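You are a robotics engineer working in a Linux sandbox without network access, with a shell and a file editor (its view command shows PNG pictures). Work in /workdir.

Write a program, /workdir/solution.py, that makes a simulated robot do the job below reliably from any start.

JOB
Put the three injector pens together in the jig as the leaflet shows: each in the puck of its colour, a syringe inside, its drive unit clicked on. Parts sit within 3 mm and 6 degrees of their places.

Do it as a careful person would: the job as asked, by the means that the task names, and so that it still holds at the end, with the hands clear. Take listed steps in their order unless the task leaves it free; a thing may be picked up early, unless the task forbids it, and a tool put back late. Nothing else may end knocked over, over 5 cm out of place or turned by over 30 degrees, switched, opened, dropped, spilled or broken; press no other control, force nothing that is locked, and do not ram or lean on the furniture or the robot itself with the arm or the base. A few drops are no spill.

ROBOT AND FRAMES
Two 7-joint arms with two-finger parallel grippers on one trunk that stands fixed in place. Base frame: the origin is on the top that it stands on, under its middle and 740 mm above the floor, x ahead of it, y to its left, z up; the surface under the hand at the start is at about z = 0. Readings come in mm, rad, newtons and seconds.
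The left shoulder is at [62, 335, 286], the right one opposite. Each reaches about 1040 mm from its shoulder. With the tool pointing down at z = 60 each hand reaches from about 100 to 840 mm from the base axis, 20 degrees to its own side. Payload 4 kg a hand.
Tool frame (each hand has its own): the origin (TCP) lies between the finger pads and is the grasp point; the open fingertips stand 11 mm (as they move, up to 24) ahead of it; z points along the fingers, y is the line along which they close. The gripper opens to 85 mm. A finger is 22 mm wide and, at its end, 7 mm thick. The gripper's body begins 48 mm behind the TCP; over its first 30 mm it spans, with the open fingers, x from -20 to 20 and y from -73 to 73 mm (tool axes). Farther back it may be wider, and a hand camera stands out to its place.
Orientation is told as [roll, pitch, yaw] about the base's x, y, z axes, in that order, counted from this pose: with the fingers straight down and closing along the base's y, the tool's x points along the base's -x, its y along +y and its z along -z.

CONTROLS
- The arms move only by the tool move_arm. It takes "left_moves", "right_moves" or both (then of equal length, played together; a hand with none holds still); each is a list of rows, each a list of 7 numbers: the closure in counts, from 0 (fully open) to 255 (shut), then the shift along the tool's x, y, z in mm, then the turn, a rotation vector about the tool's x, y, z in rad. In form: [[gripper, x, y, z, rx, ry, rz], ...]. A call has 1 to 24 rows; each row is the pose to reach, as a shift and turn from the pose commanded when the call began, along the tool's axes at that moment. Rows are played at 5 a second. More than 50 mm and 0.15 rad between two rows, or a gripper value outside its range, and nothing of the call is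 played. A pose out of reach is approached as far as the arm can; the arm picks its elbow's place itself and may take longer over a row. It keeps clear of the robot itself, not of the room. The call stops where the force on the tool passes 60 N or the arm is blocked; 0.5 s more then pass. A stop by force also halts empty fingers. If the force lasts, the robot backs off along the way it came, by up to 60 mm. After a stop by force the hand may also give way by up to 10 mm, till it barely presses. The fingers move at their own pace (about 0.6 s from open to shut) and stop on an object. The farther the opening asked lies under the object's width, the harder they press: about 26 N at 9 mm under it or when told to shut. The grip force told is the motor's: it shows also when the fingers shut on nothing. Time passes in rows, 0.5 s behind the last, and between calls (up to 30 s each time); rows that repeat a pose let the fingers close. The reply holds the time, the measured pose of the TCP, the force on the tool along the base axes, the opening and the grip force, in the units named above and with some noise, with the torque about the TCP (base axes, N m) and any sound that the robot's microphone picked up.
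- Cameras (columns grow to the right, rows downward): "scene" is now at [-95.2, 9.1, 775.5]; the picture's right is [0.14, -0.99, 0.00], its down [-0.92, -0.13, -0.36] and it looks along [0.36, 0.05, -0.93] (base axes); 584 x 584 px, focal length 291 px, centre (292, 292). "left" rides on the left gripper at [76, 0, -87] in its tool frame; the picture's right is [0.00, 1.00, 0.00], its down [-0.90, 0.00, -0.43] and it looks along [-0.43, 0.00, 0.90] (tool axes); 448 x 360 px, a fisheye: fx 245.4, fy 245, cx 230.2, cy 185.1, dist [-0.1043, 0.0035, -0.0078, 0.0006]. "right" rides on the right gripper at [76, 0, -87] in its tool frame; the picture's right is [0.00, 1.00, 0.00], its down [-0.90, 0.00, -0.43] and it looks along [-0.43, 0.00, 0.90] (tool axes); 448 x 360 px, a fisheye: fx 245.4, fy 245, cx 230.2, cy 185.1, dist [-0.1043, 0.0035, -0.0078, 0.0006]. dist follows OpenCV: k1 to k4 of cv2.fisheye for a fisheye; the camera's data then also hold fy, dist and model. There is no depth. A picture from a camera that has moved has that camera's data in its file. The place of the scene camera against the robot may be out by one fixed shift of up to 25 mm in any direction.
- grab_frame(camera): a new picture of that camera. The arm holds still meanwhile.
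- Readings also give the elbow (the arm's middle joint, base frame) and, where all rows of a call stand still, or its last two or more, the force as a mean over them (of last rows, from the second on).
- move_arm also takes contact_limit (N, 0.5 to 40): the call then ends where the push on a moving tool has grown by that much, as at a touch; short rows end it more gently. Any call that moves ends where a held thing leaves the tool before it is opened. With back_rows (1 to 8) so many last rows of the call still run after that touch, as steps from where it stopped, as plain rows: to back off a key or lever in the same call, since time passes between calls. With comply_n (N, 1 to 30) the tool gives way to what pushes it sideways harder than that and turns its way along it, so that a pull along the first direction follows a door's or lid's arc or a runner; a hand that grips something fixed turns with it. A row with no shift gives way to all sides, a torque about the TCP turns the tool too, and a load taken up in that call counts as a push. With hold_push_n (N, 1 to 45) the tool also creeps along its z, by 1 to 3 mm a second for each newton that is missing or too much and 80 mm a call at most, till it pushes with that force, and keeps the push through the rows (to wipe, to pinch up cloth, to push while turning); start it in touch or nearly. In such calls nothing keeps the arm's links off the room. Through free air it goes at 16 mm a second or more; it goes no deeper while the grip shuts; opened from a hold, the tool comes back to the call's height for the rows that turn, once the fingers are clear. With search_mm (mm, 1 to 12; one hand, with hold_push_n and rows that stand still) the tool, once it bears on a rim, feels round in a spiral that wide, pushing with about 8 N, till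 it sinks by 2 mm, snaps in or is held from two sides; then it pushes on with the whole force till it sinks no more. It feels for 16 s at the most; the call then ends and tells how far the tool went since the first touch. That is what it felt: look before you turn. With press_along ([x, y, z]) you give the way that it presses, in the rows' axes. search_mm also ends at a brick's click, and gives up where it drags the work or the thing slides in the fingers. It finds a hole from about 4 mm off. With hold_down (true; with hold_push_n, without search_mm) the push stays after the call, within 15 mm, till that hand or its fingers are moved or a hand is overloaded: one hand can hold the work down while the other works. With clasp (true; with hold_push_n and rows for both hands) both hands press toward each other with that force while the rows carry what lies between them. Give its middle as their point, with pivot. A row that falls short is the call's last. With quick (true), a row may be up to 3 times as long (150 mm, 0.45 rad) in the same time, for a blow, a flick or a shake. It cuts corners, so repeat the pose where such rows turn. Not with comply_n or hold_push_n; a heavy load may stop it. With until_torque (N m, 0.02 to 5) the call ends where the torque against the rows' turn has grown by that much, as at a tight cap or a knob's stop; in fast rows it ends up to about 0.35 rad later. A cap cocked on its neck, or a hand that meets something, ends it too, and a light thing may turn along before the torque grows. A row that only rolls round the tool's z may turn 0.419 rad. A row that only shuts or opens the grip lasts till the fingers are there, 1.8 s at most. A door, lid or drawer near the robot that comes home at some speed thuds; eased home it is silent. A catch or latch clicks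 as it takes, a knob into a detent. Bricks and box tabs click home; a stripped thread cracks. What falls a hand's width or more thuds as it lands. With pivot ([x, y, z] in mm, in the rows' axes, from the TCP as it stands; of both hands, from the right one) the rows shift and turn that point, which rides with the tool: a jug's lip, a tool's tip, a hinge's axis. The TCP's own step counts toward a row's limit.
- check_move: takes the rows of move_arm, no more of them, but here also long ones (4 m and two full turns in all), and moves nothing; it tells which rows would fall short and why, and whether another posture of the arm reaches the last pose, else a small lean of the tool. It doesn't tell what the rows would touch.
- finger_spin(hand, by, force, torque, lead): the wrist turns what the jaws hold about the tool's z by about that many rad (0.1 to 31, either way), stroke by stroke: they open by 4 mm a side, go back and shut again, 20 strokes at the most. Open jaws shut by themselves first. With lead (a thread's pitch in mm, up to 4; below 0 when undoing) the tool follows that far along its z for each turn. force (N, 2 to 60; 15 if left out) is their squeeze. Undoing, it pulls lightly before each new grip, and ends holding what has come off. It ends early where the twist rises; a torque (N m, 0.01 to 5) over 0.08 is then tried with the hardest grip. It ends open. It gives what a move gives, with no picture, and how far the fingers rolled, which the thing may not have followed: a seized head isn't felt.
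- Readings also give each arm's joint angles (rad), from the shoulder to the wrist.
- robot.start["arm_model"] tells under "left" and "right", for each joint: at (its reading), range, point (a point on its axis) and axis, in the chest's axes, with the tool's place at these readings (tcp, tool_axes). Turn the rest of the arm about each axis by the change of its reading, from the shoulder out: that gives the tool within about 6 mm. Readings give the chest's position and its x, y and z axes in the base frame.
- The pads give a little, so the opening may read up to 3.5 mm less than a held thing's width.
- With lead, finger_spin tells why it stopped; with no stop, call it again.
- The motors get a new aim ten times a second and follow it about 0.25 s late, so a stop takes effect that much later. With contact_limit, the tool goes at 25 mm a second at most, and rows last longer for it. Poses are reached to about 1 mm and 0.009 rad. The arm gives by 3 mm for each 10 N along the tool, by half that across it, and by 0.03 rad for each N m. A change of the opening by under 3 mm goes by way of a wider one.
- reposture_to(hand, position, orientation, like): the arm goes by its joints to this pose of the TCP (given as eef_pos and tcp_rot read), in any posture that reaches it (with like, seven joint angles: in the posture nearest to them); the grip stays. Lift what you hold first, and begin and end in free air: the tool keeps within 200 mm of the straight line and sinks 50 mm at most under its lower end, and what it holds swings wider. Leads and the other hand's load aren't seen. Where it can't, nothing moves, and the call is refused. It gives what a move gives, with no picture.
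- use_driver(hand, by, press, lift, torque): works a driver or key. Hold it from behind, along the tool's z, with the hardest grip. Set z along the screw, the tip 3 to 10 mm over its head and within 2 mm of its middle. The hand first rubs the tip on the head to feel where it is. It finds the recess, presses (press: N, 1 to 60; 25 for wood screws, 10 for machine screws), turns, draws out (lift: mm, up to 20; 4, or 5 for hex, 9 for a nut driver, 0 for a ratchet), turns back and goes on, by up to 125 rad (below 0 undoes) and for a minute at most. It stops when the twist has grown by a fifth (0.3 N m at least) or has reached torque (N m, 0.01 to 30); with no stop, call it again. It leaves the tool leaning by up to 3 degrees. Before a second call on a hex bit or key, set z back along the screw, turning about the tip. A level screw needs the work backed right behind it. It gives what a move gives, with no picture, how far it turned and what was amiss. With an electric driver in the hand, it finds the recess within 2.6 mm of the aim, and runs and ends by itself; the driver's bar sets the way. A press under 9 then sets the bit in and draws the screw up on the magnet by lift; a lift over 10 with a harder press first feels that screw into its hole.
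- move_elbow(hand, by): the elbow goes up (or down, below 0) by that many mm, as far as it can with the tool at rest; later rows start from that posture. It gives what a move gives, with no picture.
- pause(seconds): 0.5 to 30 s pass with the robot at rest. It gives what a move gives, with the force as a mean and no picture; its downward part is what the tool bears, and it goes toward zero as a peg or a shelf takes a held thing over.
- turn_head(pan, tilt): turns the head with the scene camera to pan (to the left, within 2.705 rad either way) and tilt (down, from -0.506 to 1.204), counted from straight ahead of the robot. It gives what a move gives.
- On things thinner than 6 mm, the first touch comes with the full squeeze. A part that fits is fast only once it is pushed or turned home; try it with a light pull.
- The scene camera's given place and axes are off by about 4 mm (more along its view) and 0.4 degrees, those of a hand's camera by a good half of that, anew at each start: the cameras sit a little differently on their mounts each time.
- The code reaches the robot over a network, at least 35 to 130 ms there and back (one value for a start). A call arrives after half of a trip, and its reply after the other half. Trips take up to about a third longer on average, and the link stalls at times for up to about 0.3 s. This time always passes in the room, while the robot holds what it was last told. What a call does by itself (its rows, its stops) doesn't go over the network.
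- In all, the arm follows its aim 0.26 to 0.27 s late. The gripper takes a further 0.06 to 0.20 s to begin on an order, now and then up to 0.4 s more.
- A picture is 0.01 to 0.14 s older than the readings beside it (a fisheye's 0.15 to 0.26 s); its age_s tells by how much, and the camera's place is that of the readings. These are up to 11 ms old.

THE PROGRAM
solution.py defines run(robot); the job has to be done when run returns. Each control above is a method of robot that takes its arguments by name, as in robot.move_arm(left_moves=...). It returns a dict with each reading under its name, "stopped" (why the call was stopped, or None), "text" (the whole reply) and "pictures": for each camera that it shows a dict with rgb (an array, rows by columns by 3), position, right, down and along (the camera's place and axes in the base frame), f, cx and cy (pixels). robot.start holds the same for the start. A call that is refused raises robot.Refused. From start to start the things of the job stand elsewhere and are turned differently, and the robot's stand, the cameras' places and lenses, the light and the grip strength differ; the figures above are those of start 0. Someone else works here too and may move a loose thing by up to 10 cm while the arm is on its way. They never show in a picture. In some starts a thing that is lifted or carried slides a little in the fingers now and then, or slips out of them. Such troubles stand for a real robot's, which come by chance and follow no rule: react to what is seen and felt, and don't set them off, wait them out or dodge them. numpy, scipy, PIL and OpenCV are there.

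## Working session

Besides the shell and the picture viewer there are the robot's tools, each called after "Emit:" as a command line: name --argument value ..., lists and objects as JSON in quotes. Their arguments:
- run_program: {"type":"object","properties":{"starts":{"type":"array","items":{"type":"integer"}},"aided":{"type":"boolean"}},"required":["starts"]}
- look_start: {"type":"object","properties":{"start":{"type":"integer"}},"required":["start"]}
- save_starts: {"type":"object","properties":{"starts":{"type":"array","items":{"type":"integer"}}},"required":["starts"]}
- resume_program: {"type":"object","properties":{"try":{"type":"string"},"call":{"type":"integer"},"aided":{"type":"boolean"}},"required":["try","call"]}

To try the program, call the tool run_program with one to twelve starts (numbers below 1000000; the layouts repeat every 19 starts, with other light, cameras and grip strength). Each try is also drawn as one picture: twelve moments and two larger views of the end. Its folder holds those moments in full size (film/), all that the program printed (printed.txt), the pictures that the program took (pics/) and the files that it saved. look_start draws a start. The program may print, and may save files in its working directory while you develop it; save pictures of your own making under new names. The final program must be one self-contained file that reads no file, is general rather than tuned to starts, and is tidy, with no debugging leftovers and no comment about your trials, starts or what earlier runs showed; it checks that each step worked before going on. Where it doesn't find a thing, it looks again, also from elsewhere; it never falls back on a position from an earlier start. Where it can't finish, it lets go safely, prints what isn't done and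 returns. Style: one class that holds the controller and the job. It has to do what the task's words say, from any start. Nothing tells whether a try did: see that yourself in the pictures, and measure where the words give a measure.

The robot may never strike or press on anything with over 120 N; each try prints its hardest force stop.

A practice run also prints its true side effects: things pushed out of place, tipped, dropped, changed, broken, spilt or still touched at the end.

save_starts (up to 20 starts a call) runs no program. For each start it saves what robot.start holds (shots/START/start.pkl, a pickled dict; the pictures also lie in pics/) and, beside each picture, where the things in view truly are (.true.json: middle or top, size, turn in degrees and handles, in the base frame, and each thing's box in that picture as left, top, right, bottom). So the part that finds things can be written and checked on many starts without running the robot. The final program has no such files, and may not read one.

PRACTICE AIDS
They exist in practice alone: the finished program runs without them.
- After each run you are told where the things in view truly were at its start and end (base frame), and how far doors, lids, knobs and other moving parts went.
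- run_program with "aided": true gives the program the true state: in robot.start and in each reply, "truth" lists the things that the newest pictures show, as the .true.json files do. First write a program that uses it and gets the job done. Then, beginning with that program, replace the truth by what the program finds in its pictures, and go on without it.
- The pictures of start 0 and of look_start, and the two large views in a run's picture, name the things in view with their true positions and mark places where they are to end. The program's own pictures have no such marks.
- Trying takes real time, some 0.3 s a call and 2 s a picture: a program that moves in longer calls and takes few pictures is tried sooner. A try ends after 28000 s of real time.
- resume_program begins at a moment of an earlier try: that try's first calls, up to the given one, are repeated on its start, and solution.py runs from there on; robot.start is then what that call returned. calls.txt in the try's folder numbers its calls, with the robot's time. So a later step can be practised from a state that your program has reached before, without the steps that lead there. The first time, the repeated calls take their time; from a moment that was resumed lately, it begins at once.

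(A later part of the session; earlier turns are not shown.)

```bash
cd /workdir && cat src/p0*.py src/p1*.py src/p2*.py
```

```text
"""Assemble three injector pens in their jig with a two-armed robot.

The hand cameras survey the table, and outline models of the parts are fitted to their pictures.
The leaflet's order is followed: all shells, all syringes, all drive units. Each part is measured
again before it is gripped and before it is put in, goes in under a force limit, and is checked
afterwards. After any mishap the table is surveyed anew and the step is repeated.

Lengths are in mm and angles in rad, in the base frame unless said otherwise. Every part is a
body of revolution; its pose is its foot (the end that is down in the finished pen) and its axis.
"""
from itertools import product
from types import SimpleNamespace as Record

import cv2
import numpy as np
from scipy.interpolate import interp1d
from scipy.optimize import least_squares
from scipy.spatial.transform import Rotation, Slerp

X, Y, UP = np.eye(3)
DOWN = np.diag([-1.0, 1.0, -1.0])  # the tool's axes with the fingers straight down
YAWS = np.radians(np.arange(0, 360, 10))
EASY, BLOCKED = 10.0, 100.0  # costs: the most of an easy move, and the least of one that cannot be made

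# The robot.
SIDE = {"left": 1, "right": -1}
SHOULDER = {hand: np.array([60.0, 330.0 * side, 286.0]) for hand, side in SIDE.items()}
UPPER_ARM, FOREARM, WRIST = 420.8, 314.3, 309.5
LENS, GAZE = np.array([76.0, 0.0, -87.0]), np.array([-0.26, 0.0, 0.97])  # tool frame; past the fingers
# Poses (x, y, z, yaw) of the left hand, mirrored for the right: where it waits, and surveys from.
PARK = (380, 590, 295, -1.6)
SURVEY = (PARK, (450, 250, 295, 3.1), (340, 340, 295, 1.8), (330, 30, 295, 1.6), (280, -170, 295, 1.4),
          (280, -170, 295, -2.1))

# The things of the job.
STEPS = ("shell", "syringe", "drive")
COLOURS = ("orange", "teal", "purple")
SORTS = (*((kind, colour) for kind in ("shell", "drive") for colour in COLOURS), ("syringe", None))
LENGTH = {"shell": 90.0, "syringe": 80.0, "drive": 74.0, "puck": 24.0, "cup": 16.0, "tube": 36.0, "peg": 12.0}
RADIUS = {"shell": 10.5, "syringe": 5.5, "drive": 10.5, "puck": 22.5, "cup": 15.2, "tube": 9.7, "peg": 8.0}
BAND = {"drive": (54.0, 74.0), "shell": (0.0, 38.0), "syringe": (79.0, 80.0)}  # the telling stretch
SLOPE = {"shell": 0.0, "syringe": 0.035, "drive": 0.0}  # of a lying part, toward its top
FLANGE, NECK, BORE = 7.3, 8.3, 8.7  # radii: a syringe's flange, a shell's neck, a drive unit's bore
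PLATE, BOARD = 10.0, 12.0  # tops of the jig's plate and of the two boards
HIDDEN = {None: 0.0, "puck": 24.0, "cup": 16.0, "tube": 38.0}  # how much of a part its holder hides
SEAT = {"shell": 10.0, "syringe": 22.0, "drive": 88.0}  # heights of the feet in a finished pen
RIM = {"shell": 34.0, "syringe": 100.0, "drive": 100.0}  # heights of the rims that the feet pass
SEEN, SURE = 0.2, 0.28  # scores: the least of a thing that is there, and one that leaves no doubt
# The boards: half length and width, and the rows of holders on them.
BOARDS = (((105, 70), {"cup": -35, "tube": 35}), ((105, 40), {"peg": 0}))
HOLDER_PITCH = 70.0
MAT = 580.0  # how far the plain mat reaches to either side of the jig
LEAFLET = Record(half_width=210.0, height=268.0, lean=0.47)

# Looks against the bare table (log brightness, log red/green, log blue/green) and their spreads.
LOOK = {"orange": ((-0.2, 0.68, -0.8), (0.7, 0.22, 0.35)),
        "teal": ((-0.4, -0.65, -0.09), (0.7, 0.26, 0.12)),
        "purple": ((-0.4, 0.44, 0.48), (0.7, 0.16, 0.19)),
        "white": ((0.1, 0.13, -0.135), (0.35, 0.04, 0.04)),
        "cream": ((0.05, 0.15, -0.17), (0.4, 0.04, 0.04)),
        "frosted": ((0.0, 0.11, -0.125), (0.28, 0.04, 0.04)),
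        "flange": ((0.15, 0.065, -0.115), (0.15, 0.035, 0.035)),
        "glass": ((-0.12, 0.07, -0.13), (0.22, 0.05, 0.05)),
        "streak": ((-0.2, 0.07, -0.11), (0.28, 0.06, 0.06)),
        "rubber": ((-0.4, 0.11, -0.125), (0.22, 0.04, 0.045))}
# Outlines. A line is a stretch of both sides, or the near or far half of a rim that faces the top or
# the foot. It has a height, a radius and a material, and its shading: how much a step in brightness
# toward the material speaks for it, and how much a bright ridge does.
LINES = {
    "shell": [("sides", (0, 38), 10.5, "colour", -0.1, 0.1), ("sides", (38, 78), 10.5, "frosted", 0.05, 0.05),
              ("sides", (78, 90), 8.2, "frosted", 0.0, 0.0), ("near foot", 0, 10.5, "colour", 0.1, -0.1),
              ("far foot", 0, 10.5, "colour", 0.0, 0.0), ("near top", 38, 10.5, "colour", -0.25, 0.05),
              ("near top", 78, 9.5, "frosted", -0.1, 0.15), ("near top", 90, 7.2, "frosted", -0.05, 0.2),
              ("far top", 90, 7.2, "frosted", -0.1, 0.3)],
    "syringe": [("sides", (1, 24), 3.9, "rubber", -0.05, -0.2), ("sides", (24, 62), 5.4, "glass", -0.1, -0.3),
                ("sides", (62, 73), 5.0, "rubber", -0.15, 0.05), ("near foot", 0.3, 2.5, "rubber", -0.05, -0.15),
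                ("far foot", 0.3, 2.5, "rubber", -0.05, -0.15), ("near top", 24, 4.0, "rubber", -0.3, 0.05),
                ("far top", 24, 3.8, "rubber", -0.3, 0.05), ("near foot", 62.3, 4.2, "rubber", -0.2, 0.2),
                ("near top", 73, 4.6, "rubber", 0.15, 0.1), ("near foot", 79, 7.3, "flange", 0.4, -0.05),
                ("far top", 80, 7.3, "flange", 0.25, 0.05)],
    "drive": [("sides", (0, 54), 10.5, "white", 0.1, 0.2), ("sides", (54, 74), 10.5, "colour", -0.1, 0.25),
              ("near foot", 0, 10.5, "white", 0.05, -0.15), ("far foot", 0, 10.5, "white", 0.0, -0.05),
              ("near foot", 54, 10.5, "colour", -0.2, -0.05), ("near top", 73, 10.2, "colour", 0.15, -0.05),
              ("far top", 73, 10.2, "colour", -0.15, 0.15)],
    "puck": [("sides", (0, 24), 22.5, "colour", 0.0, -0.05), ("near foot", 0, 22.5, "colour", -0.1, 0.05),
             ("near top", 24, 22.5, "colour", -0.1, 0.0), ("far top", 24, 22.5, "colour", 0.0, 0.0),
             ("near top", 24, 11.7, "colour", 0.0, 0.0)],
    "cup": [("sides", (0, 16), 15.2, "cream", 0.0, -0.05), ("near foot", 0, 15.2, "cream", 0.0, -0.1),
            ("near top", 16, 11.5, "cream", -0.2, 0.1), ("far top", 16, 15.2, "cream", 0.0, 0.0)],
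    "tube": [("sides", (0, 36), 9.7, "cream", 0.0, -0.05), ("near foot", 0, 9.7, "cream", 0.0, -0.2),
             ("near top", 36, 5.9, "cream", -0.05, 0.05), ("far top", 36, 9.7, "cream", 0.0, 0.0)]}


def norm(v):
    return np.sqrt(np.einsum("...i,...i", v, v))


def unit(v):
    return v / np.maximum(norm(v), 1e-9)[..., None]


def turn(vector):
    return Rotation.from_rotvec(vector).as_matrix()


def rotvec(matrix):
    return Rotation.from_matrix(matrix).as_rotvec()


def swing(a, b):
    """The shortest turn that takes direction a to direction b."""
    normal = np.cross(a, b)
    return unit(normal) * np.arctan2(norm(normal), a @ b)


def level(angle):
    """The level direction of that bearing."""
    return np.stack([np.cos(angle), np.sin(angle), np.zeros_like(angle)], -1)


def paced(places, turns):
    """Poses along a way, one for each row of a move that begins and ends gently."""
    turns = Rotation.from_matrix(turns)
    steps = np.maximum(norm(np.diff(places, axis=0)) / 38, (turns[1:] * turns[:-1].inv()).magnitude() / 0.115)
    rows = np.r_[0, np.cumsum(steps + 1e-6)]
    if rows[-1] < 0.05:
        return []
    count = np.arange(np.ceil(rows[-1]) + 2)
    way = np.cumsum(np.minimum(np.minimum(count, count[::-1]) + 1, 3))
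    known, wanted = rows / rows[-1], way / way[-1]
    return list(zip(interp1d(known, places, axis=0)(wanted), Slerp(known, turns)(wanted).as_matrix()))


def frame(yaw, pitch=0.0):
    """The base's axes, pitched about y and then yawed."""
    return Rotation.from_euler("ZY", np.stack(np.broadcast_arrays(yaw, pitch), -1)).as_matrix()


def tool(yaw, pitch=0.0):
    """The tool's axes: fingers down, pitched about the closing line, then yawed."""
    return frame(yaw, pitch) @ DOWN


def bearing(v):
    return np.arctan2(v[..., 1], v[..., 0])


def changed(record, **changes):
    return Record(**{**vars(record), **changes})


def upright(kind, colour, foot):
    return Record(kind=kind, colour=colour, foot=foot, axis=UP, holder=None)


def seated(kind, puck):
    """A part of this kind as it is to end in that puck."""
    return Record(kind=kind, colour=None if kind == "syringe" else puck.colour, foot=np.array([*puck.foot[:2], SEAT[kind]]),
                  axis=UP, holder="puck" if kind == "shell" else None)


def middle(part):
    return part.foot + part.axis * LENGTH[part.kind] / 2


def overlap(part, other):
    """Whether the middle of one part would reach into the other."""
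    offset = middle(part) - middle(other)
    beside = norm(np.cross(offset, other.axis)) - RADIUS[other.kind]
    beyond = abs(offset @ other.axis) - LENGTH[other.kind] / 2
    return max(beside, beyond) < RADIUS[part.kind] - 4


def spacing(part, other):
    """The least distance between the axes of two parts, seen from above."""
    a, b = (thing.foot + np.outer(np.linspace(0, LENGTH[thing.kind], 9), thing.axis) for thing in (part, other))
    return norm((a[:, None] - b)[..., :2]).min()


def reversed_part(part):
    """The part turned end for end."""
    return changed(part, foot=part.foot + part.axis * LENGTH[part.kind], axis=-part.axis)


def carried(part, place, axes):
    """A part that is given in the tool frame, with the tool at this pose."""
    return changed(part, foot=place + axes @ part.foot, axis=axes @ part.axis)


def in_tool(part, place, axes):
    """The reverse of `carried`."""
    return changed(part, foot=(part.foot - place) @ axes, axis=part.axis @ axes)


def fingertip(gap):
    """How far the fingertips stand ahead of the TCP at this opening."""
    return 11 + 0.92 * (np.sqrt(57.15 ** 2 - (gap / 2 - 4.6) ** 2) - 42.8)


def hand_spheres(gap):
    """The hand, its camera and the wrist as spheres (x, y, z, radius) in the tool frame."""
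    h, tip = gap / 2, fingertip(gap)
    half = [(x, h + 3.5, tip - z, 4) for x in (-7, 0, 7) for z in (4, 12, 20, 28, 36)]
    half += [(x, y, tip, 0) for x in (-11, 11) for y in (h, h + 7)]
    half += [(x, h + 9, tip - z, 6) for x in (-4, 4) for z in (22, 34)]
    for t in np.linspace(0, 1, 4):
        half += [(x, h + 8 + t * (4.7 - h), tip - 45 + t * (-32 - tip), 7) for x in (-13, 13)]
        half += [(x, h + 25 + t * (37 - h), tip - 49 + t * (-31 - tip), 7) for x in (-7, 7)]
    half += [(0, h + 16, tip - 46, 9), (0, 18, -68, 20), (0, 48, -80, 14), (62, 22, -165, 26)]
    body = [(0, 0, -68, 20), (0, 0, -110, 40), (76, 0, -97, 24), (48, 0, -118, 18)]
    body += [(0, 0, z, 48) for z in (-160, -210, -260, -310)]
    return np.vstack([half, np.array(half) * (1, -1, 1, 1), body])


def joints(hand, place, axes):
    """The arm's joint angles for tool poses, with the elbow up, and the room that is left.

    A room of 1 or more is comfortable; below 0 the pose is out of bounds.
    """
    reach = place - WRIST * axes[..., 2] - SHOULDER[hand]
    span, azimuth, side = norm(reach), bearing(reach), SIDE[hand]
    c = np.clip(span, 120, 734)
    elbow = np.arccos((c * c - UPPER_ARM ** 2 - FOREARM ** 2) / (2 * UPPER_ARM * FOREARM))
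    lift = np.arccos(reach[..., 2] / span) - np.arccos((UPPER_ARM ** 2 + c * c - FOREARM ** 2) / (2 * UPPER_ARM * c))
    m = np.swapaxes(frame(azimuth, lift + elbow), -1, -2) @ axes * (-1, -1, 1)
    twist, bend = side * np.arctan2(m[..., 1, 2], m[..., 0, 2]), np.arccos(np.clip(m[..., 2, 2], -1, 1))
    roll = side * np.arctan2(m[..., 2, 1], -m[..., 2, 0])
    from_other_arm = norm((reach + SHOULDER[hand] * (0, 2, 0))[..., :2])
    room = np.min([(span - 255) / 80, (722 - span) / 60, (lift + 0.1) / 0.35, (1.85 - abs(side * azimuth - 0.15)) / 0.4,
                   (1.7 - abs(twist)) / 0.5, (bend - 0.3) / 0.3, (1.95 - bend) / 0.3, (2.65 - abs(roll)) / 0.6,
                   (from_other_arm - 135) / 60], axis=0)
    return np.stack([-side * azimuth, lift, 0 * span, elbow, twist, bend, roll], -1), room


def outline(lines):
    """Points on a part's outline, in axes whose x points at the camera and whose z is the part's.

    Each has a tangent (with the material on its left), the end that must face the camera for
    the point to show (0 if it always shows), and the material and shading of its line.
    """
    rows = []
    for shape, height, radius, material, *shading in lines:
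        if shape == "sides":
            for z in np.linspace(height[0] + 2, height[1] - 2, int(np.ptp(height) / 5) + 1):
                rows += [((0, side * radius, z), (0, 0, side), 0, material, shading) for side in (1, -1)]
        else:
            half, end, count = (1 if "near" in shape else -1), (1 if "top" in shape else -1), 2 * np.ceil(radius / 2.2)
            for x, y, _ in half * level(np.pi * ((np.arange(count) + 0.5) / count - 0.5)):
                tangent = half * end * np.array([y, -x, 0])
                rows.append(((radius * x, radius * y, height), tangent, end * (half < 0), material, shading))
    points, tangents, ends, materials, shading = zip(*rows)
    return Record(points=np.float32(points), tangents=np.float32(tangents), ends=np.array(ends),
                  materials=materials, shading=np.float32(shading))


OUTLINE = {kind: outline(lines) for kind, lines in LINES.items()}


def project(view, points):
    """Pixels of these points in a hand camera's fisheye picture."""
    q = (np.float32(points) - np.float32(view.place)) @ np.float32(view.axes)
    spread = norm(q[..., :2]) + 1e-6
    angle = np.minimum(np.arctan2(spread, q[..., 2]), 1.35)
    bent = angle * np.polyval(view.lens, angle * angle)
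    return q[..., :2] * (bent / spread)[..., None] * view.focal + view.centre


def sample(image, pixels):
    return cv2.remap(image, np.float32(pixels), None, cv2.INTER_LINEAR)


def tones(rgb):
    """Log brightness and the two log colour ratios of table-relative colours."""
    r, g, b = (np.log(rgb[..., channel] + 0.07) for channel in range(3))
    return np.stack([(r + g + b) / 3 - 0.07, r - g, b - g], -1)


def likeness(tone, look):
    """How well tones fit a look, from 0 to 1."""
    return np.exp(-0.5 * norm((tone - look[..., 0, :]) / look[..., 1, :]) ** 2)


CELL = 2.5
TABLE = np.stack(np.meshgrid(np.arange(20, 780, CELL), np.arange(-590, 590, CELL), [0.0]), -1)[:, :, 0]
SLIDING = np.array([[1.0, 0, 0, 1, 0, 0], [0, 1, 0, 0, 1, 0]])  # the freedom of a thing that stands


class PenAssembler:
    """The controller and the job. One hand works at a time; the other waits at the side.

    A step that goes wrong raises RuntimeError.
    """

    def __init__(self, robot):
        self.robot, self.state = robot, robot.start
        self.random = np.random.default_rng(0)
        self.hand, self.gap = "left", 85.0
        self.aimed = self.pose()  # the pose that the working hand was last told
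        self.mount = {}  # per hand: how its camera truly sits
        self.views = []  # what was seen in and since the last survey
        self.first_views = []  # the first survey's views, without the parts
        self.wall = 560.0  # how far ahead the arms may go; cautious until the wall is found
        self.leaflet, self.slabs, self.holders = None, [], []
        self.pucks = {}
        self.loose = []  # parts that are still to be fitted
        self.fitted = {}  # (kind, colour of the pen): part
        self.clicked = set()  # the colours of the pens whose drive unit has clicked on
        self.pen = None  # the colour of the pen in work
        self.held = None  # the part in the hand, in the tool frame
        self.unsure = False  # whether a mishap has left the state of the table unknown
        self.unease = dict.fromkeys(SIDE, 0.0)  # grows as a hand fails, and makes plans vary
        self.shunned = []  # places of the wrist that could not be reached

    # ------------------------------------------------------------------ moving

    def reading(self, name):
        return np.array(self.state[f"{self.hand}_{name}"], float)

    def pose(self):
        return self.reading("eef_pos"), Rotation.from_euler("xyz", self.reading("tcp_rot")).as_matrix() @ DOWN

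    def take_reply(self, reply):
        """Keep the readings of a call that moved the arm, and count on from where it now is."""
        self.state = reply
        self.aimed = self.pose()
        snapped = any(line.startswith("heard") and "snap" in line for line in reply["text"].splitlines())
        if snapped and self.held and self.held.kind == "drive":
            self.clicked.add(self.held.colour)

    def play(self, poses, rest=0, **feel):
        """Move the hand through the poses, one a row. Tells whether a touch ended the move."""
        poses = list(poses) + [poses[-1]] * rest
        counts = np.interp(self.gap, [0, 35.5, 52.6, 85], [255, 150, 100, 0])
        for first in range(0, len(poses), 20):
            (origin, basis), batch = self.aimed, poses[first:first + 20]
            rows = np.array([[counts, *(place - origin) @ basis, *rotvec(basis.T @ axes)] for place, axes in batch])
            self.take_reply(self.robot.move_arm(**{f"{self.hand}_moves": rows.tolist()}, **feel))
            stopped = self.state["stopped"]
            if stopped and "left the tool" in stopped:
                raise RuntimeError(stopped)
            if feel and (stopped or "hold_push_n" in feel):
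                return True
            (place, axes), (goal, goal_axes) = self.pose(), batch[-1]
            slip, twist = place - goal, rotvec(axes @ goal_axes.T)
            if stopped or norm(slip) > 12 or norm(twist) > 0.1:
                self.shunned.append(poses[-1][0] - WRIST * poses[-1][1][:, 2])
                raise RuntimeError(stopped or "the arm fell short of its aim")
            if norm(slip) < 3 and norm(twist) < 0.03:
                self.aimed = goal + 0.3 * slip, turn(0.3 * twist) @ goal_axes
        return False

    def line(self, place, axes=None, step=25.0, rest=0, **feel):
        """Move straight to a pose. Tells whether a touch ended the move."""
        origin, basis = self.aimed
        twist = np.zeros(3) if axes is None else rotvec(axes @ basis.T)
        count = int(np.ceil(max(norm(place - origin) / step, norm(twist) / 0.09, 1)))
        shares = np.arange(1, count + 1) / count
        return self.play([(origin + (place - origin) * t, turn(twist * t) @ basis) for t in shares], rest, **feel)

    def rise(self, height, **options):
        return self.line(self.aimed[0] + UP * height, **options)

    def settle(self, place, axes):
        """Move to a pose nearby, and once or twice more if the hand is not right there."""
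        for _ in range(3):
            self.line(place, axes, step=12, rest=1)
            if norm((self.pose()[0] - place) * (1, 1, 0.5)) < 0.7:
                break

    def press(self, force, **feel):
        """Push straight down with that force."""
        self.play([self.aimed], rest=8, hold_push_n=force, press_along=(-self.aimed[1][2]).tolist(), **feel)

    def set_fingers(self, gap):
        self.gap = gap
        self.play([self.aimed], rest=2)

    def polar(self, place, axes, roll):
        """A pose as the wrist's bearing and distance from the shoulder, the tool's yaw and its lean.

        Of the yaws that differ by full turns, the one that goes with this wrist roll is given.
        """
        reach = place - WRIST * axes[:, 2] - SHOULDER[self.hand]
        lean = swing(-UP, axes[:, 2])
        about = bearing(reach) + np.pi - SIDE[self.hand] * roll
        yaw = about + (bearing(turn(-lean) @ -axes[:, 0]) - about + np.pi) % (2 * np.pi) - np.pi
        return np.array([bearing(reach), norm(reach[:2]), yaw, *lean[:2]])

    def arc(self, place, axes, spheres, lift, pull, righting):
        """A way round the shoulder, above the things on the table, from over the hand to over a pose.

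        It is that much higher than need be, and in its middle that much nearer to the robot and more erect.
        """
        origin, basis = self.aimed
        start = self.polar(origin, basis, self.reading("joint angles")[6])
        azimuth, radius, yaw, *lean = np.linspace(start, self.polar(place, axes, joints(self.hand, place, axes)[0][6]), 25).T
        hump = np.minimum(3 - abs(np.linspace(-3, 3, 25)), 2)[:, None] / 2
        turns = turn(np.c_[(*lean, 0 * yaw)] * (1 - righting * hump)) @ tool(yaw)
        places = SHOULDER[self.hand] + radius[:, None] * level(azimuth) + WRIST * turns[..., 2] - pull * hump * X
        height = 118 + lift - (turns[:, 2] @ spheres[:, :3].T - spheres[:, 3]).min()
        places[:, 2] = np.linspace(max(origin[2], height), max(place[2], height), 25)
        return places, turns

    def best_arc(self, place, axes):
        """The arc to a pose that leaves the most room in the arm and around the hand for the least detour."""
        spheres, best = self.spheres(), Record(cost=np.inf)
        for lift, pull, righting in product((0, 25, 55, 100, 160), (0, 60, 130, 220, -60), (0, 0.8)):
            cost = lift / 100 + abs(pull) / 100 + righting + self.unease[self.hand] * self.random.random()
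            if cost < best.cost:
                places, turns = self.arc(place, axes, spheres, lift, pull, righting)
                clear = np.minimum(self.clearance(places, turns, spheres), 10 - self.overreach(places, turns, spheres))
                margins = np.array([clear / 14, joints(self.hand, places, turns)[1] / 0.4])
                cost += 5 * (np.maximum(1 - margins, 0) ** 2).sum()
                if cost < best.cost:
                    best = Record(cost=cost, places=places, turns=turns, margins=margins)
        if (best.margins.min(1) < np.minimum(best.margins[:, 0], 0) - 0.3).any():
            self.shunned.append(place - WRIST * axes[:, 2])
            raise RuntimeError("no free way for the arm")
        return best.places, best.turns

    def travel(self, place, axes):
        """Go to a pose: straight up, along an arc, and straight down."""
        (origin, basis), (places, turns) = self.aimed, self.best_arc(place, axes)
        path = paced([origin, places[0]], [basis, basis]) + paced(places, turns) + paced([places[-1], place], [axes, axes])
        self.play(path or [(place, axes)], rest=1)
        if 0.6 < abs(self.reading("joint angles")[2]) < 1.4:
            self.take_reply(self.robot.move_elbow(hand=self.hand, by=200))
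            self.line(place, axes, rest=1)

    def station(self, x, y, z, yaw):
        side = SIDE[self.hand]
        return np.array([x, y * side, z], float), tool(yaw * side)

    def unfold(self):
        """Lift the hand high, draw it in, and take it to its own side with the elbow up."""
        self.rise(380 - self.aimed[0][2])
        self.line((SHOULDER[self.hand] + 350 * level(bearing(self.aimed[0] - SHOULDER[self.hand]))) * (1, 1, 0) + 380 * UP, step=30)
        place, axes = self.station(400, 560, 380, 3.7 - 1.5 * np.sign(self.reading("joint angles")[6]))
        self.take_reply(self.robot.reposture_to(
            hand=self.hand, position=place.tolist(), like=joints(self.hand, place, axes)[0].tolist(),
            orientation=Rotation.from_matrix(axes @ DOWN).as_euler("xyz").tolist()))

    def park(self):
        self.gap = 0.0
        if abs(self.reading("joint angles")[2]) > 1.4:
            self.unfold()
        self.travel(*self.station(*PARK))

    def use(self, hand):
        """Make this hand the working one."""
        if hand != self.hand:
            self.park()
            self.hand = hand
            self.aimed = self.pose()
```

```bash
cd /workdir && cat src/p3*.py
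```

```text
    # ------------------------------------------------------------------ planning

    def spheres(self):
        """The hand, with what it holds, as spheres in the tool frame."""
        if not self.held:
            return hand_spheres(self.gap)
        part, radius = self.held, RADIUS[self.held.kind]
        along = np.linspace(radius, LENGTH[part.kind] - radius, 7)
        return np.vstack([hand_spheres(2 * radius), np.c_[part.foot + np.outer(along, part.axis), [radius] * 7]])

    def clearance(self, places, axes, spheres, skip=None):
        """The least distance of the spheres from the things around, for each pose of the tool.

        The small spheres of the fingers may come close to a surface from above, where a touch is
        felt and does no harm, so that height counts many times over for them.
        """
        points = np.float32(places[:, None] + spheres[:, :3] @ np.swapaxes(axes, -1, -2))
        radii, z = spheres[:, 3], points[..., 2]
        gaps = [(-1000.0, z)]  # for each thing: how far beside it, and how far above it
        unseen = [seated("drive", puck) for puck in self.pucks.values() if self.unsure]
        rods = [(part.foot, part.axis * LENGTH[part.kind], RADIUS[part.kind])
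                for part in (*self.pucks.values(), *self.holders, *self.loose, *self.fitted.values(), *unseen)
                if part is not skip]
        rods += [(place * (1, 1, 0), 700 * UP, 60) for place in (0 * UP, *SHOULDER.values())]
        for foot, rod, radius in rods:
            offset, flat = points[..., :2] - np.float32(foot[:2]), np.float32(rod[:2])
            share = np.clip(offset @ flat / (flat @ flat), 0, 1) if norm(flat) > 10 else np.float32(rod[2] > 0)
            top = foot[2] + share * rod[2] + radius * norm(flat) / norm(rod)
            gaps.append((norm(offset - share[..., None] * flat) - radius, z - top))
        for centre, yaw, half, top in self.slabs:
            gaps.append(((abs((points - centre) @ frame(yaw))[..., :2] - half).max(-1), z - top))
        if self.leaflet:
            gaps.append((self.before_leaflet(points), z - LEAFLET.height))
        distances = [np.hypot(np.maximum(beside, 0), np.maximum(above, 0)) + np.minimum(np.maximum(beside, above), 0)
                     + 13 * (radii <= 4) * np.maximum(above - radii, 0) for beside, above in gaps]
        return (np.min(distances, axis=0) - radii).min(-1)

    def before_leaflet(self, points):
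        """How far the points are in front of the leaning leaflet, or beside it."""
        x, y, z = np.moveaxis((points - self.leaflet.foot) @ frame(self.leaflet.yaw, LEAFLET.lean), -1, 0)
        return np.maximum(-x, abs(y) - LEAFLET.half_width)

    def overreach(self, places, axes, spheres):
        """How much too close to the wall the spheres come, for each pose of the tool."""
        return (places[:, :1] + axes[:, 0] @ spheres[:, :3].T + spheres[:, 3]).max(1) - self.wall

    def strain(self, places, axes, gap, skip=None):
        """For each hand, the cost of these poses: little room in the arm or around it, or a failure close by."""
        spheres = hand_spheres(gap)
        clear = np.minimum(self.clearance(places, axes, spheres, skip), -self.overreach(places, axes, spheres))
        failures = sum(norm(places - WRIST * axes[..., 2] - wrist) < 40 for wrist in self.shunned)
        costs = {}
        for hand in SIDE:
            lifted = places + UP * np.maximum(215 - places[:, 2:], 0)
            room = np.minimum(joints(hand, places, axes)[1], joints(hand, lifted, axes)[1])
            costs[hand] = (3 * np.maximum(1 - room, 0) ** 2 + 8 * np.maximum(1 - clear / 18, 0) ** 2 + 6 * failures
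                           + BLOCKED * ((room < 0) | (clear < 1.5 + min(2 * self.unease[hand], 4) * self.random.random()))
                           + self.unease[hand] * self.random.random(len(places)))
        return costs

    @staticmethod
    def grip(part, pitch, along, contact, **more):
        """The part in the tool frame: pitched about the closing line, that point of it at `contact`."""
        axis = np.array([np.sin(pitch), 0, -np.cos(pitch)])
        return changed(part, foot=contact - along * axis, axis=axis, holder=None, contact=contact, pitch=pitch, **more)

    def corner_grip(self, part, pitch, along, bite, gap, cost):
        """A grip in which the fingertips' corner reaches past the part's axis by that share of its radius."""
        radius = RADIUS[part.kind]
        inward, tip = np.sign(pitch) * np.array([np.cos(pitch), 0, np.sin(pitch)]), fingertip(min(2 * radius, gap))
        corner, farthest = np.array([11 * np.sin(2 * pitch), 0, tip]), 11 * abs(inward[0]) + tip * inward[2]
        contact = corner + inward * (farthest - bite * radius - corner @ inward)
        return self.grip(part, pitch, along, contact, width=2 * radius, gap=gap, cost=cost + abs(along - 50) / 10)

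    def grips(self, part):
        """Ways to hold the part: deep between the pads or, where the table is in the way, by their corner."""
        width = 2 * RADIUS[part.kind]
        if part.axis[2] > 0.95:
            along, depth, width = (79.3, 7, 2 * FLANGE) if part.kind == "syringe" else (60, 5, width)
            return [self.grip(part, pitch, along, depth * UP, width=width, gap=width + spare, cost=5 * abs(pitch) + 2 * pitch + cost)
                    for pitch in np.radians(np.arange(-45, 46, 15)) for spare, cost in ((20, 0), (9, 2))]
        pitches = np.radians(np.outer((1, -1), (42, 52, 70, 90, 110, 130, 15, 30))).T.ravel()
        deep = [self.grip(part, pitch, 60, 7 * UP, width=width, gap=width + 14, cost=0) for pitch in pitches]
        return deep + [self.corner_grip(part, pitch, along, bite, width + spare, 1 + 8 * (0.88 - bite) + cost)
                       for pitch in pitches[:-4] for along in (50, 62, 36) for bite in (0.88, 0.6)
                       for spare, cost in ((14, 0), (7, 2))]

    def takes(self, part, grip, skip=None):
        """The tool's poses that grip the part in this way, and their costs for each hand."""
        axes = frame(bearing(part.axis), np.arccos(np.clip(part.axis[2], -1, 1))) @ tool(YAWS, grip.pitch)
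        axes = axes[(axes[:, 2, 2] < -0.5) & (abs(axes[:, 2, 1]) < 0.55)]
        if not len(axes):
            return None
        places = part.foot - axes @ grip.foot
        costs = self.strain(places, axes, grip.gap, skip or part)
        return places, axes, {hand: cost + 5 * abs(axes[:, 2, 1]) for hand, cost in costs.items()}

    @staticmethod
    def release_height(grip, goal):
        """The lowest that the foot can go at an upright goal with the fingers above its rim."""
        corners = np.array([[x, 0, fingertip(grip.width)] for x in (-11, 11)])
        return max(goal.place[2], goal.rim + 2 - ((corners - grip.foot) @ grip.axis).min())

    def puts(self, grip, goals, skip=None):
        """The tool's poses that bring the gripped part to one of the goals, and their costs."""
        places, axes, extra = [], [], []
        for goal in goals:
            cost = goal.cost
            if goal.upright:
                turns = tool(YAWS) @ turn(swing(grip.axis, -UP))
                height = self.release_height(grip, goal)
                places.append([*goal.place[:2], height] - turns @ grip.foot)
            else:
                turns = tool(YAWS, np.clip(grip.pitch - np.copysign(np.pi / 2, grip.pitch), -0.9, 0.9))
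                rise = abs(turns[0, 2] @ grip.axis)
                height = rise * LENGTH[grip.kind] / 2 + np.sqrt(1 - rise ** 2) * (RADIUS[grip.kind] + 1)
                places.append(goal.place + UP * height - turns @ middle(grip))
                cost = cost + np.interp(bearing(turns @ grip.axis), YAWS, goal.retake, period=2 * np.pi)
            axes.append(turns)
            unfit = (turns[:, 2, 2] > -0.5) | (height > goal.place[2] + 48)
            extra.append(cost + BLOCKED * unfit + 6 * np.maximum(turns[:, 2, 2] + 0.75, 0))
        places, axes = np.concatenate(places), np.concatenate(axes)
        costs = self.strain(places, axes, grip.gap, skip)
        return places, axes, {hand: cost + np.concatenate(extra) for hand, cost in costs.items()}

    def retake(self, part, place):
        """For each bearing in which the part could lie there, the cost of gripping it so as to set it upright."""
        costs = []
        for pitch in (0.8, -0.9)[:1 if part.kind == "syringe" else 2]:
            grip = self.corner_grip(part, pitch, 56, 0.6, 2 * RADIUS[part.kind] + 14, 0)
            axes = tool(YAWS + np.pi * (pitch > 0), pitch - np.copysign(np.pi / 2, pitch))
            costs += self.strain(place + UP * (RADIUS[part.kind] + 1) - axes @ middle(grip), axes, grip.gap, part).values()
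        return np.minimum(np.min(costs, axis=0), 2 * EASY)

    def plan(self, part, grips, goals=(), limit=BLOCKED):
        """The easiest of these grips that can take the part to one of the goals, or None if all cost too much."""
        best = Record(cost=limit)
        for grip in sorted(grips, key=lambda grip: grip.cost):
            takes = self.takes(part, grip) if grip.cost < best.cost else None
            if not takes or grip.cost + min(cost.min() for cost in takes[2].values()) > best.cost:
                continue
            put_costs = self.puts(grip, goals, part)[2] if goals else dict.fromkeys(SIDE, 0)
            for hand, costs in takes[2].items():
                roll = joints(hand, *takes[:2])[0][:, 6]
                costs = costs + grip.cost + np.min(put_costs[hand]) + 0.1 * abs(roll) + self.unease[hand] + (hand != self.hand)
                index = costs.argmin()
                if costs[index] < best.cost:
                    best = Record(cost=costs[index], hand=hand, grip=grip, place=takes[0][index], axes=takes[1][index])
        return best if best.cost < limit else None

    def plan_rake(self, part):
        """How to set the fingertips astride a fallen part and draw it to where it can be gripped, or None."""
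        radius, length = RADIUS[part.kind], LENGTH[part.kind]
        holds = [self.corner_grip(part, pitch, length / 2 + along, -0.8, 1.2 * radius, 2 * abs(np.cos(pitch)) + abs(along) / 20)
                 for pitch in np.radians(np.outer((1, -1), (90, 65, 115, 48, 132))).ravel() for along in range(-33, 34, 11)]
        plans = list(filter(None, (self.plan(part, [hold]) for hold in holds)))
        grips = [self.corner_grip(part, pitch, 50, 0.6, 2 * radius + 14, 0) for pitch in np.radians((90, -45, 70, -70))]

        def passable(plan, shift):
            rod = plan.grip.foot + np.outer(np.linspace(radius, length - radius, 7), plan.grip.axis)
            spheres = np.vstack([hand_spheres(plan.grip.gap), np.c_[rod, [radius - 1.2] * 7]])
            places = plan.place + np.outer(np.linspace(0, 1, 13), shift) + UP
            clear = self.clearance(places, np.array([plan.axes] * 13), spheres, part)
            return clear.min() > min(clear[0] - 0.5, 5)

        def trouble(shift):
            takes = filter(None, (self.takes(changed(part, foot=part.foot + shift), grip, part) for grip in grips))
            return sum(min(12, *map(np.min, take[2].values())) for take in takes) + norm(shift) / 60 + 2 * self.random.random()

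        ways, now = level(bearing(part.axis) + YAWS[::3]), trouble(0 * UP)
        moves = [Record(shift=shift, gain=now - trouble(shift)) for shift in np.concatenate([d * ways for d in (30, 55, 90)])]
        for plan, move in sorted(product(plans, moves), key=lambda pair: pair[0].cost - pair[1].gain):
            if passable(plan, move.shift):
                return changed(plan, **vars(move))
        return None

    def plan_put(self, goals):
        """The easiest pose of the working hand that has the held part at one of the goals, and that goal."""
        places, axes, costs = self.puts(self.held, goals)
        roll = joints(self.hand, places, axes)[0][:, 6]
        index = (costs[self.hand] + 0.2 * abs(roll - self.reading("joint angles")[6])).argmin()
        if costs[self.hand][index] >= BLOCKED:
            raise RuntimeError(f"no way to put the {self.held.kind} down")
        return places[index], axes[index], goals[index // len(YAWS)]

    def free_spots(self, part, upright, count):
        """Goals on the open table, away from the pucks and fallen parts. A part is not laid down again where it lies."""
        places = TABLE[76:400:6, 56:180:6].reshape(-1, 3)
        axes = np.broadcast_to(np.eye(3), (len(places), 3, 3))
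        flat = np.c_[40 * level(YAWS[::3]) + 6 * UP, [5.0] * 12]
        bare = self.clearance(places, axes, flat, part) > 0
        space = self.clearance(places, axes, np.array([[0, 0, 100, 50.0]]), part)
        from_jig = np.min([norm((places - puck.foot)[:, :2]) for puck in self.pucks.values()], axis=0)
        costs = 20 * ~bare + np.maximum(45 - space, 0) / 8 + np.maximum(120 - from_jig, 0) / 10
        costs += (norm(places - (300, 0, 0)) + norm(places - part.foot)) / 300 + sum(self.unease.values()) * self.random.random(len(places))
        costs += 20 * (not upright) * (norm(places - middle(part)) < 70)
        costs += sum(8 * (norm(places - middle(other)) < 110) for other in self.loose if other is not part and other.axis[2] < 1)
        costs -= costs.min()
        goals = []
        for _ in range(count):
            place, cost = places[costs.argmin()], costs.min()
            goals.append(Record(place=place, upright=upright, rim=0, cost=cost, retake=None if upright else self.retake(part, place)))
            costs[norm(places - place) < 90] = np.inf
        return goals

    def viewpoints(self, hand, target, distances):
        """Poses from which that hand's camera sees the target, spread round it, each with its cost."""
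        azimuth, found = bearing(target - SHOULDER[hand]), []
        offsets, extras, pitches = (grid.ravel() for grid in np.meshgrid(np.linspace(-0.6, 0.6, 7), (0, 40, 80), (0, 0.3, -0.3)))
        for distance, about in zip(distances, np.linspace(5.1, 1.2, len(distances))):
            axes = tool(azimuth + SIDE[hand] * (about + offsets), pitches)
            places = target - axes @ LENS - (axes @ GAZE) * (distance + extras[:, None])
            costs = self.strain(places, axes, 0.0)[hand] + abs(offsets) + extras / 30 + 8 * abs(pitches)
            if costs.min() < BLOCKED:
                found.append(Record(pose=(places[costs.argmin()], axes[costs.argmin()]), cost=costs.min()))
        return found
```

```bash
cd /workdir && cat src/p4*.py
```

```text
    # ------------------------------------------------------------------ seeing

    def look(self):
        """A view from the working hand: colours relative to the table, and where the hand hides it."""
        picture = self.robot.grab_frame(camera=self.hand)["pictures"][self.hand]
        axes = np.array([picture[name] for name in ("right", "down", "along")], float).T
        view = Record(told=(np.array(picture["position"], float), turn(rotvec(axes))), hand=self.pose(),
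                      focal=np.float32([picture["f"], picture["fy"]]),
                      centre=np.float32([picture["cx"], picture["cy"]]),
                      lens=np.float32([*picture["dist"][::-1], 1]))
        self.aim(view, self.mount.get(self.hand, np.zeros(6)))
        rgb = cv2.GaussianBlur(np.float32(picture["rgb"]), (0, 0), 0.6)
        rows, columns = rgb.shape[:2]
        free = cv2.circle(np.zeros((rows, columns), np.float32), (columns // 2, rows // 2), 216, 1, -1)
        place, axes = view.hand
        spheres = hand_spheres(self.reading("finger_gap"))
        spheres = spheres[spheres[:, 2] > -90]
        centres = place + spheres[:, :3] @ axes.T
        sizes = 1.3 * spheres[:, 3] * view.focal[0] / norm(centres - view.place) + 3
        discs = np.int32(project(view, centres)[:, None] + sizes[:, None, None] * level(YAWS[::3])[:, :2])
        links = [discs[(spheres[:, 2] < -15) & (side * spheres[:, 1] > 0)].reshape(-1, 2) for side in (1, -1)]
        for shape in (*discs, *links):
            cv2.fillConvexPoly(free, cv2.convexHull(shape), 0)
        ground = sample(np.dstack([cv2.blur(rgb, (5, 5)), free]), project(view, TABLE[::3, ::3])).reshape(-1, 4)
        ground = ground[(ground[:, 3] > 0.99) & (TABLE[::3, ::3, 0].ravel() < self.wall), :3]
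        if len(ground) < 50:
            ground = rgb[free > 0]
        by_blueness = ground[np.argsort((ground[:, 2] + 8) / (ground[:, 0] + 8))]
        table = np.median(by_blueness[len(ground) // 2:], axis=0)
        view.image = np.dstack([rgb / np.maximum(table, 10), free])
        return view

    def look_from(self, poses):
        views = []
        for pose in poses:
            self.travel(*pose)
            views.append(self.look())
        return views

    def look_round(self, target):
        """Close views of a place from all sides, with the hand that reaches it best."""
        stops = {hand: self.viewpoints(hand, target, (225, 225, 225)) for hand in SIDE}
        self.use(min(SIDE, key=lambda hand: sum(stop.cost - 20 for stop in stops[hand]) + 2 * (hand != self.hand)))
        self.gap = 0.0
        return self.look_from(stop.pose for stop in stops[self.hand]) or [self.look()]

    def look_at_jig(self):
        self.gap = 0.0
        centre = np.mean([puck.foot for puck in self.pucks.values()], axis=0) + UP * LENGTH["puck"]
        return self.look_from(stop.pose for stop in self.viewpoints(self.hand, centre, (250, 215, 290, 215)))

    @staticmethod
    def aim(view, mount):
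        """Correct a view's camera pose by a shift and a turn along its own axes."""
        place, axes = view.told
        view.place, view.axes = place + axes @ mount[:3], axes @ turn(mount[3:])

    @staticmethod
    def without(view, parts, margin=1.5):
        """The view with what these parts cover left out."""
        free = view.image[..., 3].copy()
        for part in parts:
            ring = (RADIUS[part.kind] + margin) * level(YAWS[::3]) @ turn(swing(UP, part.axis)).T
            ends = np.vstack([part.foot + part.axis * along + ring for along in (0, LENGTH[part.kind])])
            cv2.fillConvexPoly(free, cv2.convexHull(np.int32(project(view, ends).round())), 0)
        return changed(view, image=np.dstack([view.image[..., :3], free]))

    @staticmethod
    def nearest(views, point, count=6):
        """The nearest of the views that show this point; all of them if none does."""
        showing = [view for view in views if sample(view.image, project(view, point[None, None]))[0, 0, 3] > 0.99]
        return sorted(showing or views, key=lambda view: norm(view.place - point))[:count]

    @staticmethod
    def score(part, feet, axes, views, reach=0.8):
        """How well the views show the part at each of these poses.

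        The pictures are probed either side of the outline, at `reach` mm and a little farther.
        A sharp edge counts, as do the line's shading and the right material on its inner side.
        """
        model = OUTLINE[part.kind]
        looks = np.float32([LOOK[part.colour if name == "colour" else name] for name in model.materials])
        heights = model.points[:, 2]
        total, weight = np.zeros(len(feet)), np.full(len(feet), 4.0)
        for view in views:
            toward = view.place - feet
            above = (toward * axes).sum(-1, keepdims=True)
            facing = unit(toward - above * axes)
            basis = np.float32(np.stack([facing, np.cross(axes, facing), axes], 1))
            points = np.float32(feet)[:, None] + model.points @ basis
            pixels = project(view, points)
            along = project(view, points + model.tangents @ basis) - pixels
            scale = np.float32(view.focal[0] / norm(toward - axes * LENGTH[part.kind] / 2))[:, None]
            across = unit(along[..., ::-1] * np.float32([-1, 1]))
            near, far = np.maximum(reach * scale, 1), np.maximum(max(reach, 2.2) * scale, 2)
            probes = np.array([sample(view.image, pixels + across * way[..., None]) for way in (-far, -near, near, far)])
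            deep, inner, outer, beyond = tones(probes)
            shown = (probes[..., 3].min(0) > 0.99) & (model.ends * (above - heights) >= 0) & (heights >= HIDDEN[part.holder])
            shown = shown * np.minimum(norm(along) / scale, 1)
            step, wide = norm((probes[1] - probes[2])[..., :3]), norm((probes[0] - probes[3])[..., :3])
            cues = step / (step + 0.4) - 0.6 * wide / (wide + 0.8)
            cues += model.shading[:, 0] * np.tanh(5 * (inner - outer)[..., 0])
            cues += model.shading[:, 1] * np.tanh(4 * (inner + outer - deep - beyond)[..., 0])
            cues += (0.1 + 0.2 * reach) * (likeness(deep, looks) - 0.5 * likeness(beyond, looks))
            total += (shown * cues).sum(1)
            weight += shown.sum(1)
        return total / weight

    def refine(self, part, views, freedom, stiffness=0.0, rounds=10):
        """A copy of the part at the best pose nearby, found by a shrinking random search.

        Each row of `freedom` is one way in which it may differ: a shift of the foot and of the top.
        A holder is fitted along with the part, but does not count toward its score.
        """
        views = self.nearest(views, middle(part))
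        ends = np.concatenate([part.foot, part.foot + part.axis * LENGTH[part.kind]])
        bodies = [part, changed(part, kind=part.holder, holder=None)] if part.holder else [part]

        def poses(steps):
            foot, top = np.split(ends + steps @ freedom, 2, axis=-1)
            axis = unit(top - foot)
            return (foot + top - axis * LENGTH[part.kind]) / 2, axis

        mean, cover = np.zeros(len(freedom)), np.eye(len(freedom))
        for reach in np.geomspace(min(np.abs(freedom).max(), 0.4 * RADIUS[part.kind], 4.0), 0.7, rounds):
            steps = self.random.multivariate_normal(mean, cover, 30 * len(freedom))
            scores = sum(self.score(body, *poses(steps), views, reach) for body in bodies) - stiffness * (steps ** 2).sum(1)
            best = steps[np.argsort(-scores)[:len(steps) // 6]]
            cover = 0.25 * cover + 0.75 * (best - mean).T @ (best - mean) / len(best)
            mean = best.mean(0)
        foot, axis = poses(mean[None])
        return changed(part, foot=foot[0], axis=axis[0], score=self.score(part, foot, axis, views)[0])

    def has_its_colour(self, part, views):
        """Whether the views show the part's coloured stretch, or a standing syringe's flange."""
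        if not part.colour and part.axis[2] < 1:
            return True
        core = part.foot + np.outer(np.linspace(*BAND[part.kind], 12), part.axis)
        look, shares = np.float32(LOOK[part.colour or "flange"]), []
        not_end_on = [view for view in views if unit(view.place - core[6]) @ part.axis > -0.92]
        for view in self.nearest(not_end_on or views, core[6]):
            facing = unit(np.cross(part.axis, np.cross(view.place - core[6], part.axis)))
            seen = sample(view.image, project(view, np.vstack([core, core + RADIUS[part.kind] * facing])[None]))
            shares.append(np.sort(likeness(tones(seen), look) * seen[..., 3])[0, -3])
        return np.percentile(shares, 75) > 0.25

    def banding(self, syringe, views):
        """How much darker and less green the syringe's cap and stopper look than its glass."""
        along = np.arange(2.0, 79.0)
        rubber = (along < 24) | (abs(along - 66.5) < 5.5)
        core = syringe.foot + np.outer(along, syringe.axis)
        seen = np.mean([tones(sample(view.image, project(view, core[None])))[0] for view in self.nearest(views, core[38])], axis=0)
        return (seen[rubber].mean(0) - seen[~rubber].mean(0)) @ (-1, 3, 3)

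    def surface(self, place, margin=0.0):
        """The height of what is under this place: the table, a board or the jig's plate."""
        return max([0] + [top for centre, yaw, half, top in self.slabs
                          if (abs((place - centre) @ frame(yaw))[:2] - half).max() < margin])

    def stand(self, part, views):
        """The part fitted as standing on, or in, whatever is below it. In a holder it may lean a little."""
        place = middle(part) * (1, 1, 0) + UP * self.surface(middle(part), 4)
        holder = next((holder.kind for holder in (*self.pucks.values(), *self.holders)
                       if holder.kind in HIDDEN and norm(holder.foot - place) < 9), None)
        erect = self.refine(changed(part, foot=place, axis=UP, holder=holder, settled=True), views, 3 * SLIDING)
        if not holder or erect.score > SURE:
            return erect
        leaning = self.refine(changed(erect, settled=False), views, np.vstack([SLIDING, 4 * np.eye(6)[3:5]]))
        return leaning if leaning.score > erect.score + 0.06 and leaning.axis[2] > 0.99 else erect

    def lay(self, part, views):
        """The part fitted as lying flat, if it may be so; else as it is."""
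        length, slope = LENGTH[part.kind], SLOPE[part.kind]
        under = {self.surface(part.foot + along * part.axis) for along in np.linspace(0, length, 5)}
        if len(under) > 1 or abs(part.axis[2]) > 0.25:
            return part
        ahead, aside = level(bearing(part.axis) + np.array([0, np.pi / 2]))
        centre = middle(part) * (1, 1, 0) + UP * (under.pop() + RADIUS[part.kind] + 14 * slope)
        axis, freedom = unit(ahead + slope * UP), np.array([[*aside, 0, 0, 0], [0, 0, 0, *aside], [*ahead, *ahead]])
        flat = self.refine(changed(part, foot=centre - axis * length / 2, axis=axis, settled=True), views, 1.5 * freedom)
        return changed(flat, score=part.score) if flat.score > part.score - 0.035 else part

    def fit_freely(self, part, views, spread, stiffness=0.0):
        """The part fitted in all five ways in which it can differ, and then as standing or lying if it seems to."""
        across = turn(swing(UP, part.axis)).T[:2]
        freedom = np.vstack([np.c_[across, 0 * across], np.c_[0 * across, across], np.tile(part.axis, 2)])
        fitted = self.refine(changed(part, settled=False), views, spread * freedom, stiffness, rounds=12)
        if fitted.axis[2] > 0.99 and fitted.foot[2] < 20:
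            return self.stand(fitted, views)
        fitted = self.lay(fitted, views)
        if part.kind == "syringe":
            fitted.score += 0.25 * np.clip(self.banding(fitted, views) - 0.2, -0.3, 0.2)
        return fitted

    def measure(self, part, views):
        """The part fitted anew to close views, in the ways in which a resting part can differ."""
        if part.holder in ("cup", "tube"):
            return self.stand(part, views)
        if part.axis[2] < 1:
            return self.fit_freely(part, views + self.nearest(self.views, middle(part), 3), 1.5, 0.001)
        return self.refine(changed(part, settled=True), views, 3 * SLIDING)

    def measure_held(self, views):
        """Find how the held part now sits in the fingers, in which it may slide and swivel. Tells if it is seen."""
        if not self.holding():
            raise RuntimeError("the fingers are empty")
        views = [changed(view, place=(view.place - view.hand[0]) @ view.hand[1], axes=view.hand[1].T @ view.axes,
                         image=np.dstack([view.image[..., :3], np.ones_like(view.image[..., 3])])) for view in views]
        part = self.held
        grids = np.meshgrid(np.linspace(-24, 24, 33), np.linspace(-0.6, 0.6, 61), (0, 0.02, -0.02))
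        slides, swivels, leans = (grid.ravel() for grid in grids)
        turns = turn(np.outer(swivels, Y)) @ turn(np.outer(leans, np.cross(Y, part.axis))) * (1, 0, 1)
        axes = unit(turns @ part.axis)
        feet = part.contact + turns @ (part.foot - part.contact) + slides[:, None] * axes
        doubt = (np.minimum(abs(slides) / (150 if part.firm else 400), 0.07) + abs(leans) / 2
                 + np.minimum(abs(swivels) * (0.5 if part.firm else 0.23), 0.1))
        index = (self.score(part, feet, axes, views, 1.3) - doubt).argmax()
        steady = part.firm and norm(feet[index] - part.foot) < 3.5
        part = part if steady else changed(part, foot=feet[index], axis=axes[index], firm=True)
        sideways = np.cross(Y, part.axis)
        ends = part.foot + np.outer((0, LENGTH[part.kind]), part.axis) - part.contact
        freedom = [np.tile(shift, 2) for shift in (1.5 * part.axis, 0.6 * sideways, 0.4 * Y)]
        freedom += [np.cross(0.015 * spin, ends).ravel() for spin in (Y, sideways)]
        part = self.refine(part, views, np.array(freedom), 0.012 if steady else 0.003)
        if part.score > SEEN / 2:
            self.held = part
        return part.score > SEEN / 2

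    def neck_is_open(self, shell, views):
        """Whether a shell's neck shows as a bright ring round a hole, which a syringe's flange covers."""
        top, contrasts = shell.foot + UP * (LENGTH["shell"] + 0.5), []
        for view in sorted(self.nearest(views, top), key=lambda view: -unit(view.place - top)[2])[:3]:
            shell = self.refine(shell, [view], SLIDING, rounds=5)
            rings = shell.foot + UP * (LENGTH["shell"] + 0.5) + np.array([4.0, 7.2])[:, None, None] * level(YAWS)
            hole, rim = tones(sample(view.image, project(view, rings)))[..., 0]
            contrasts.append(np.percentile(rim, 25) - hole.mean())
        return np.median(contrasts) > 0.055
```

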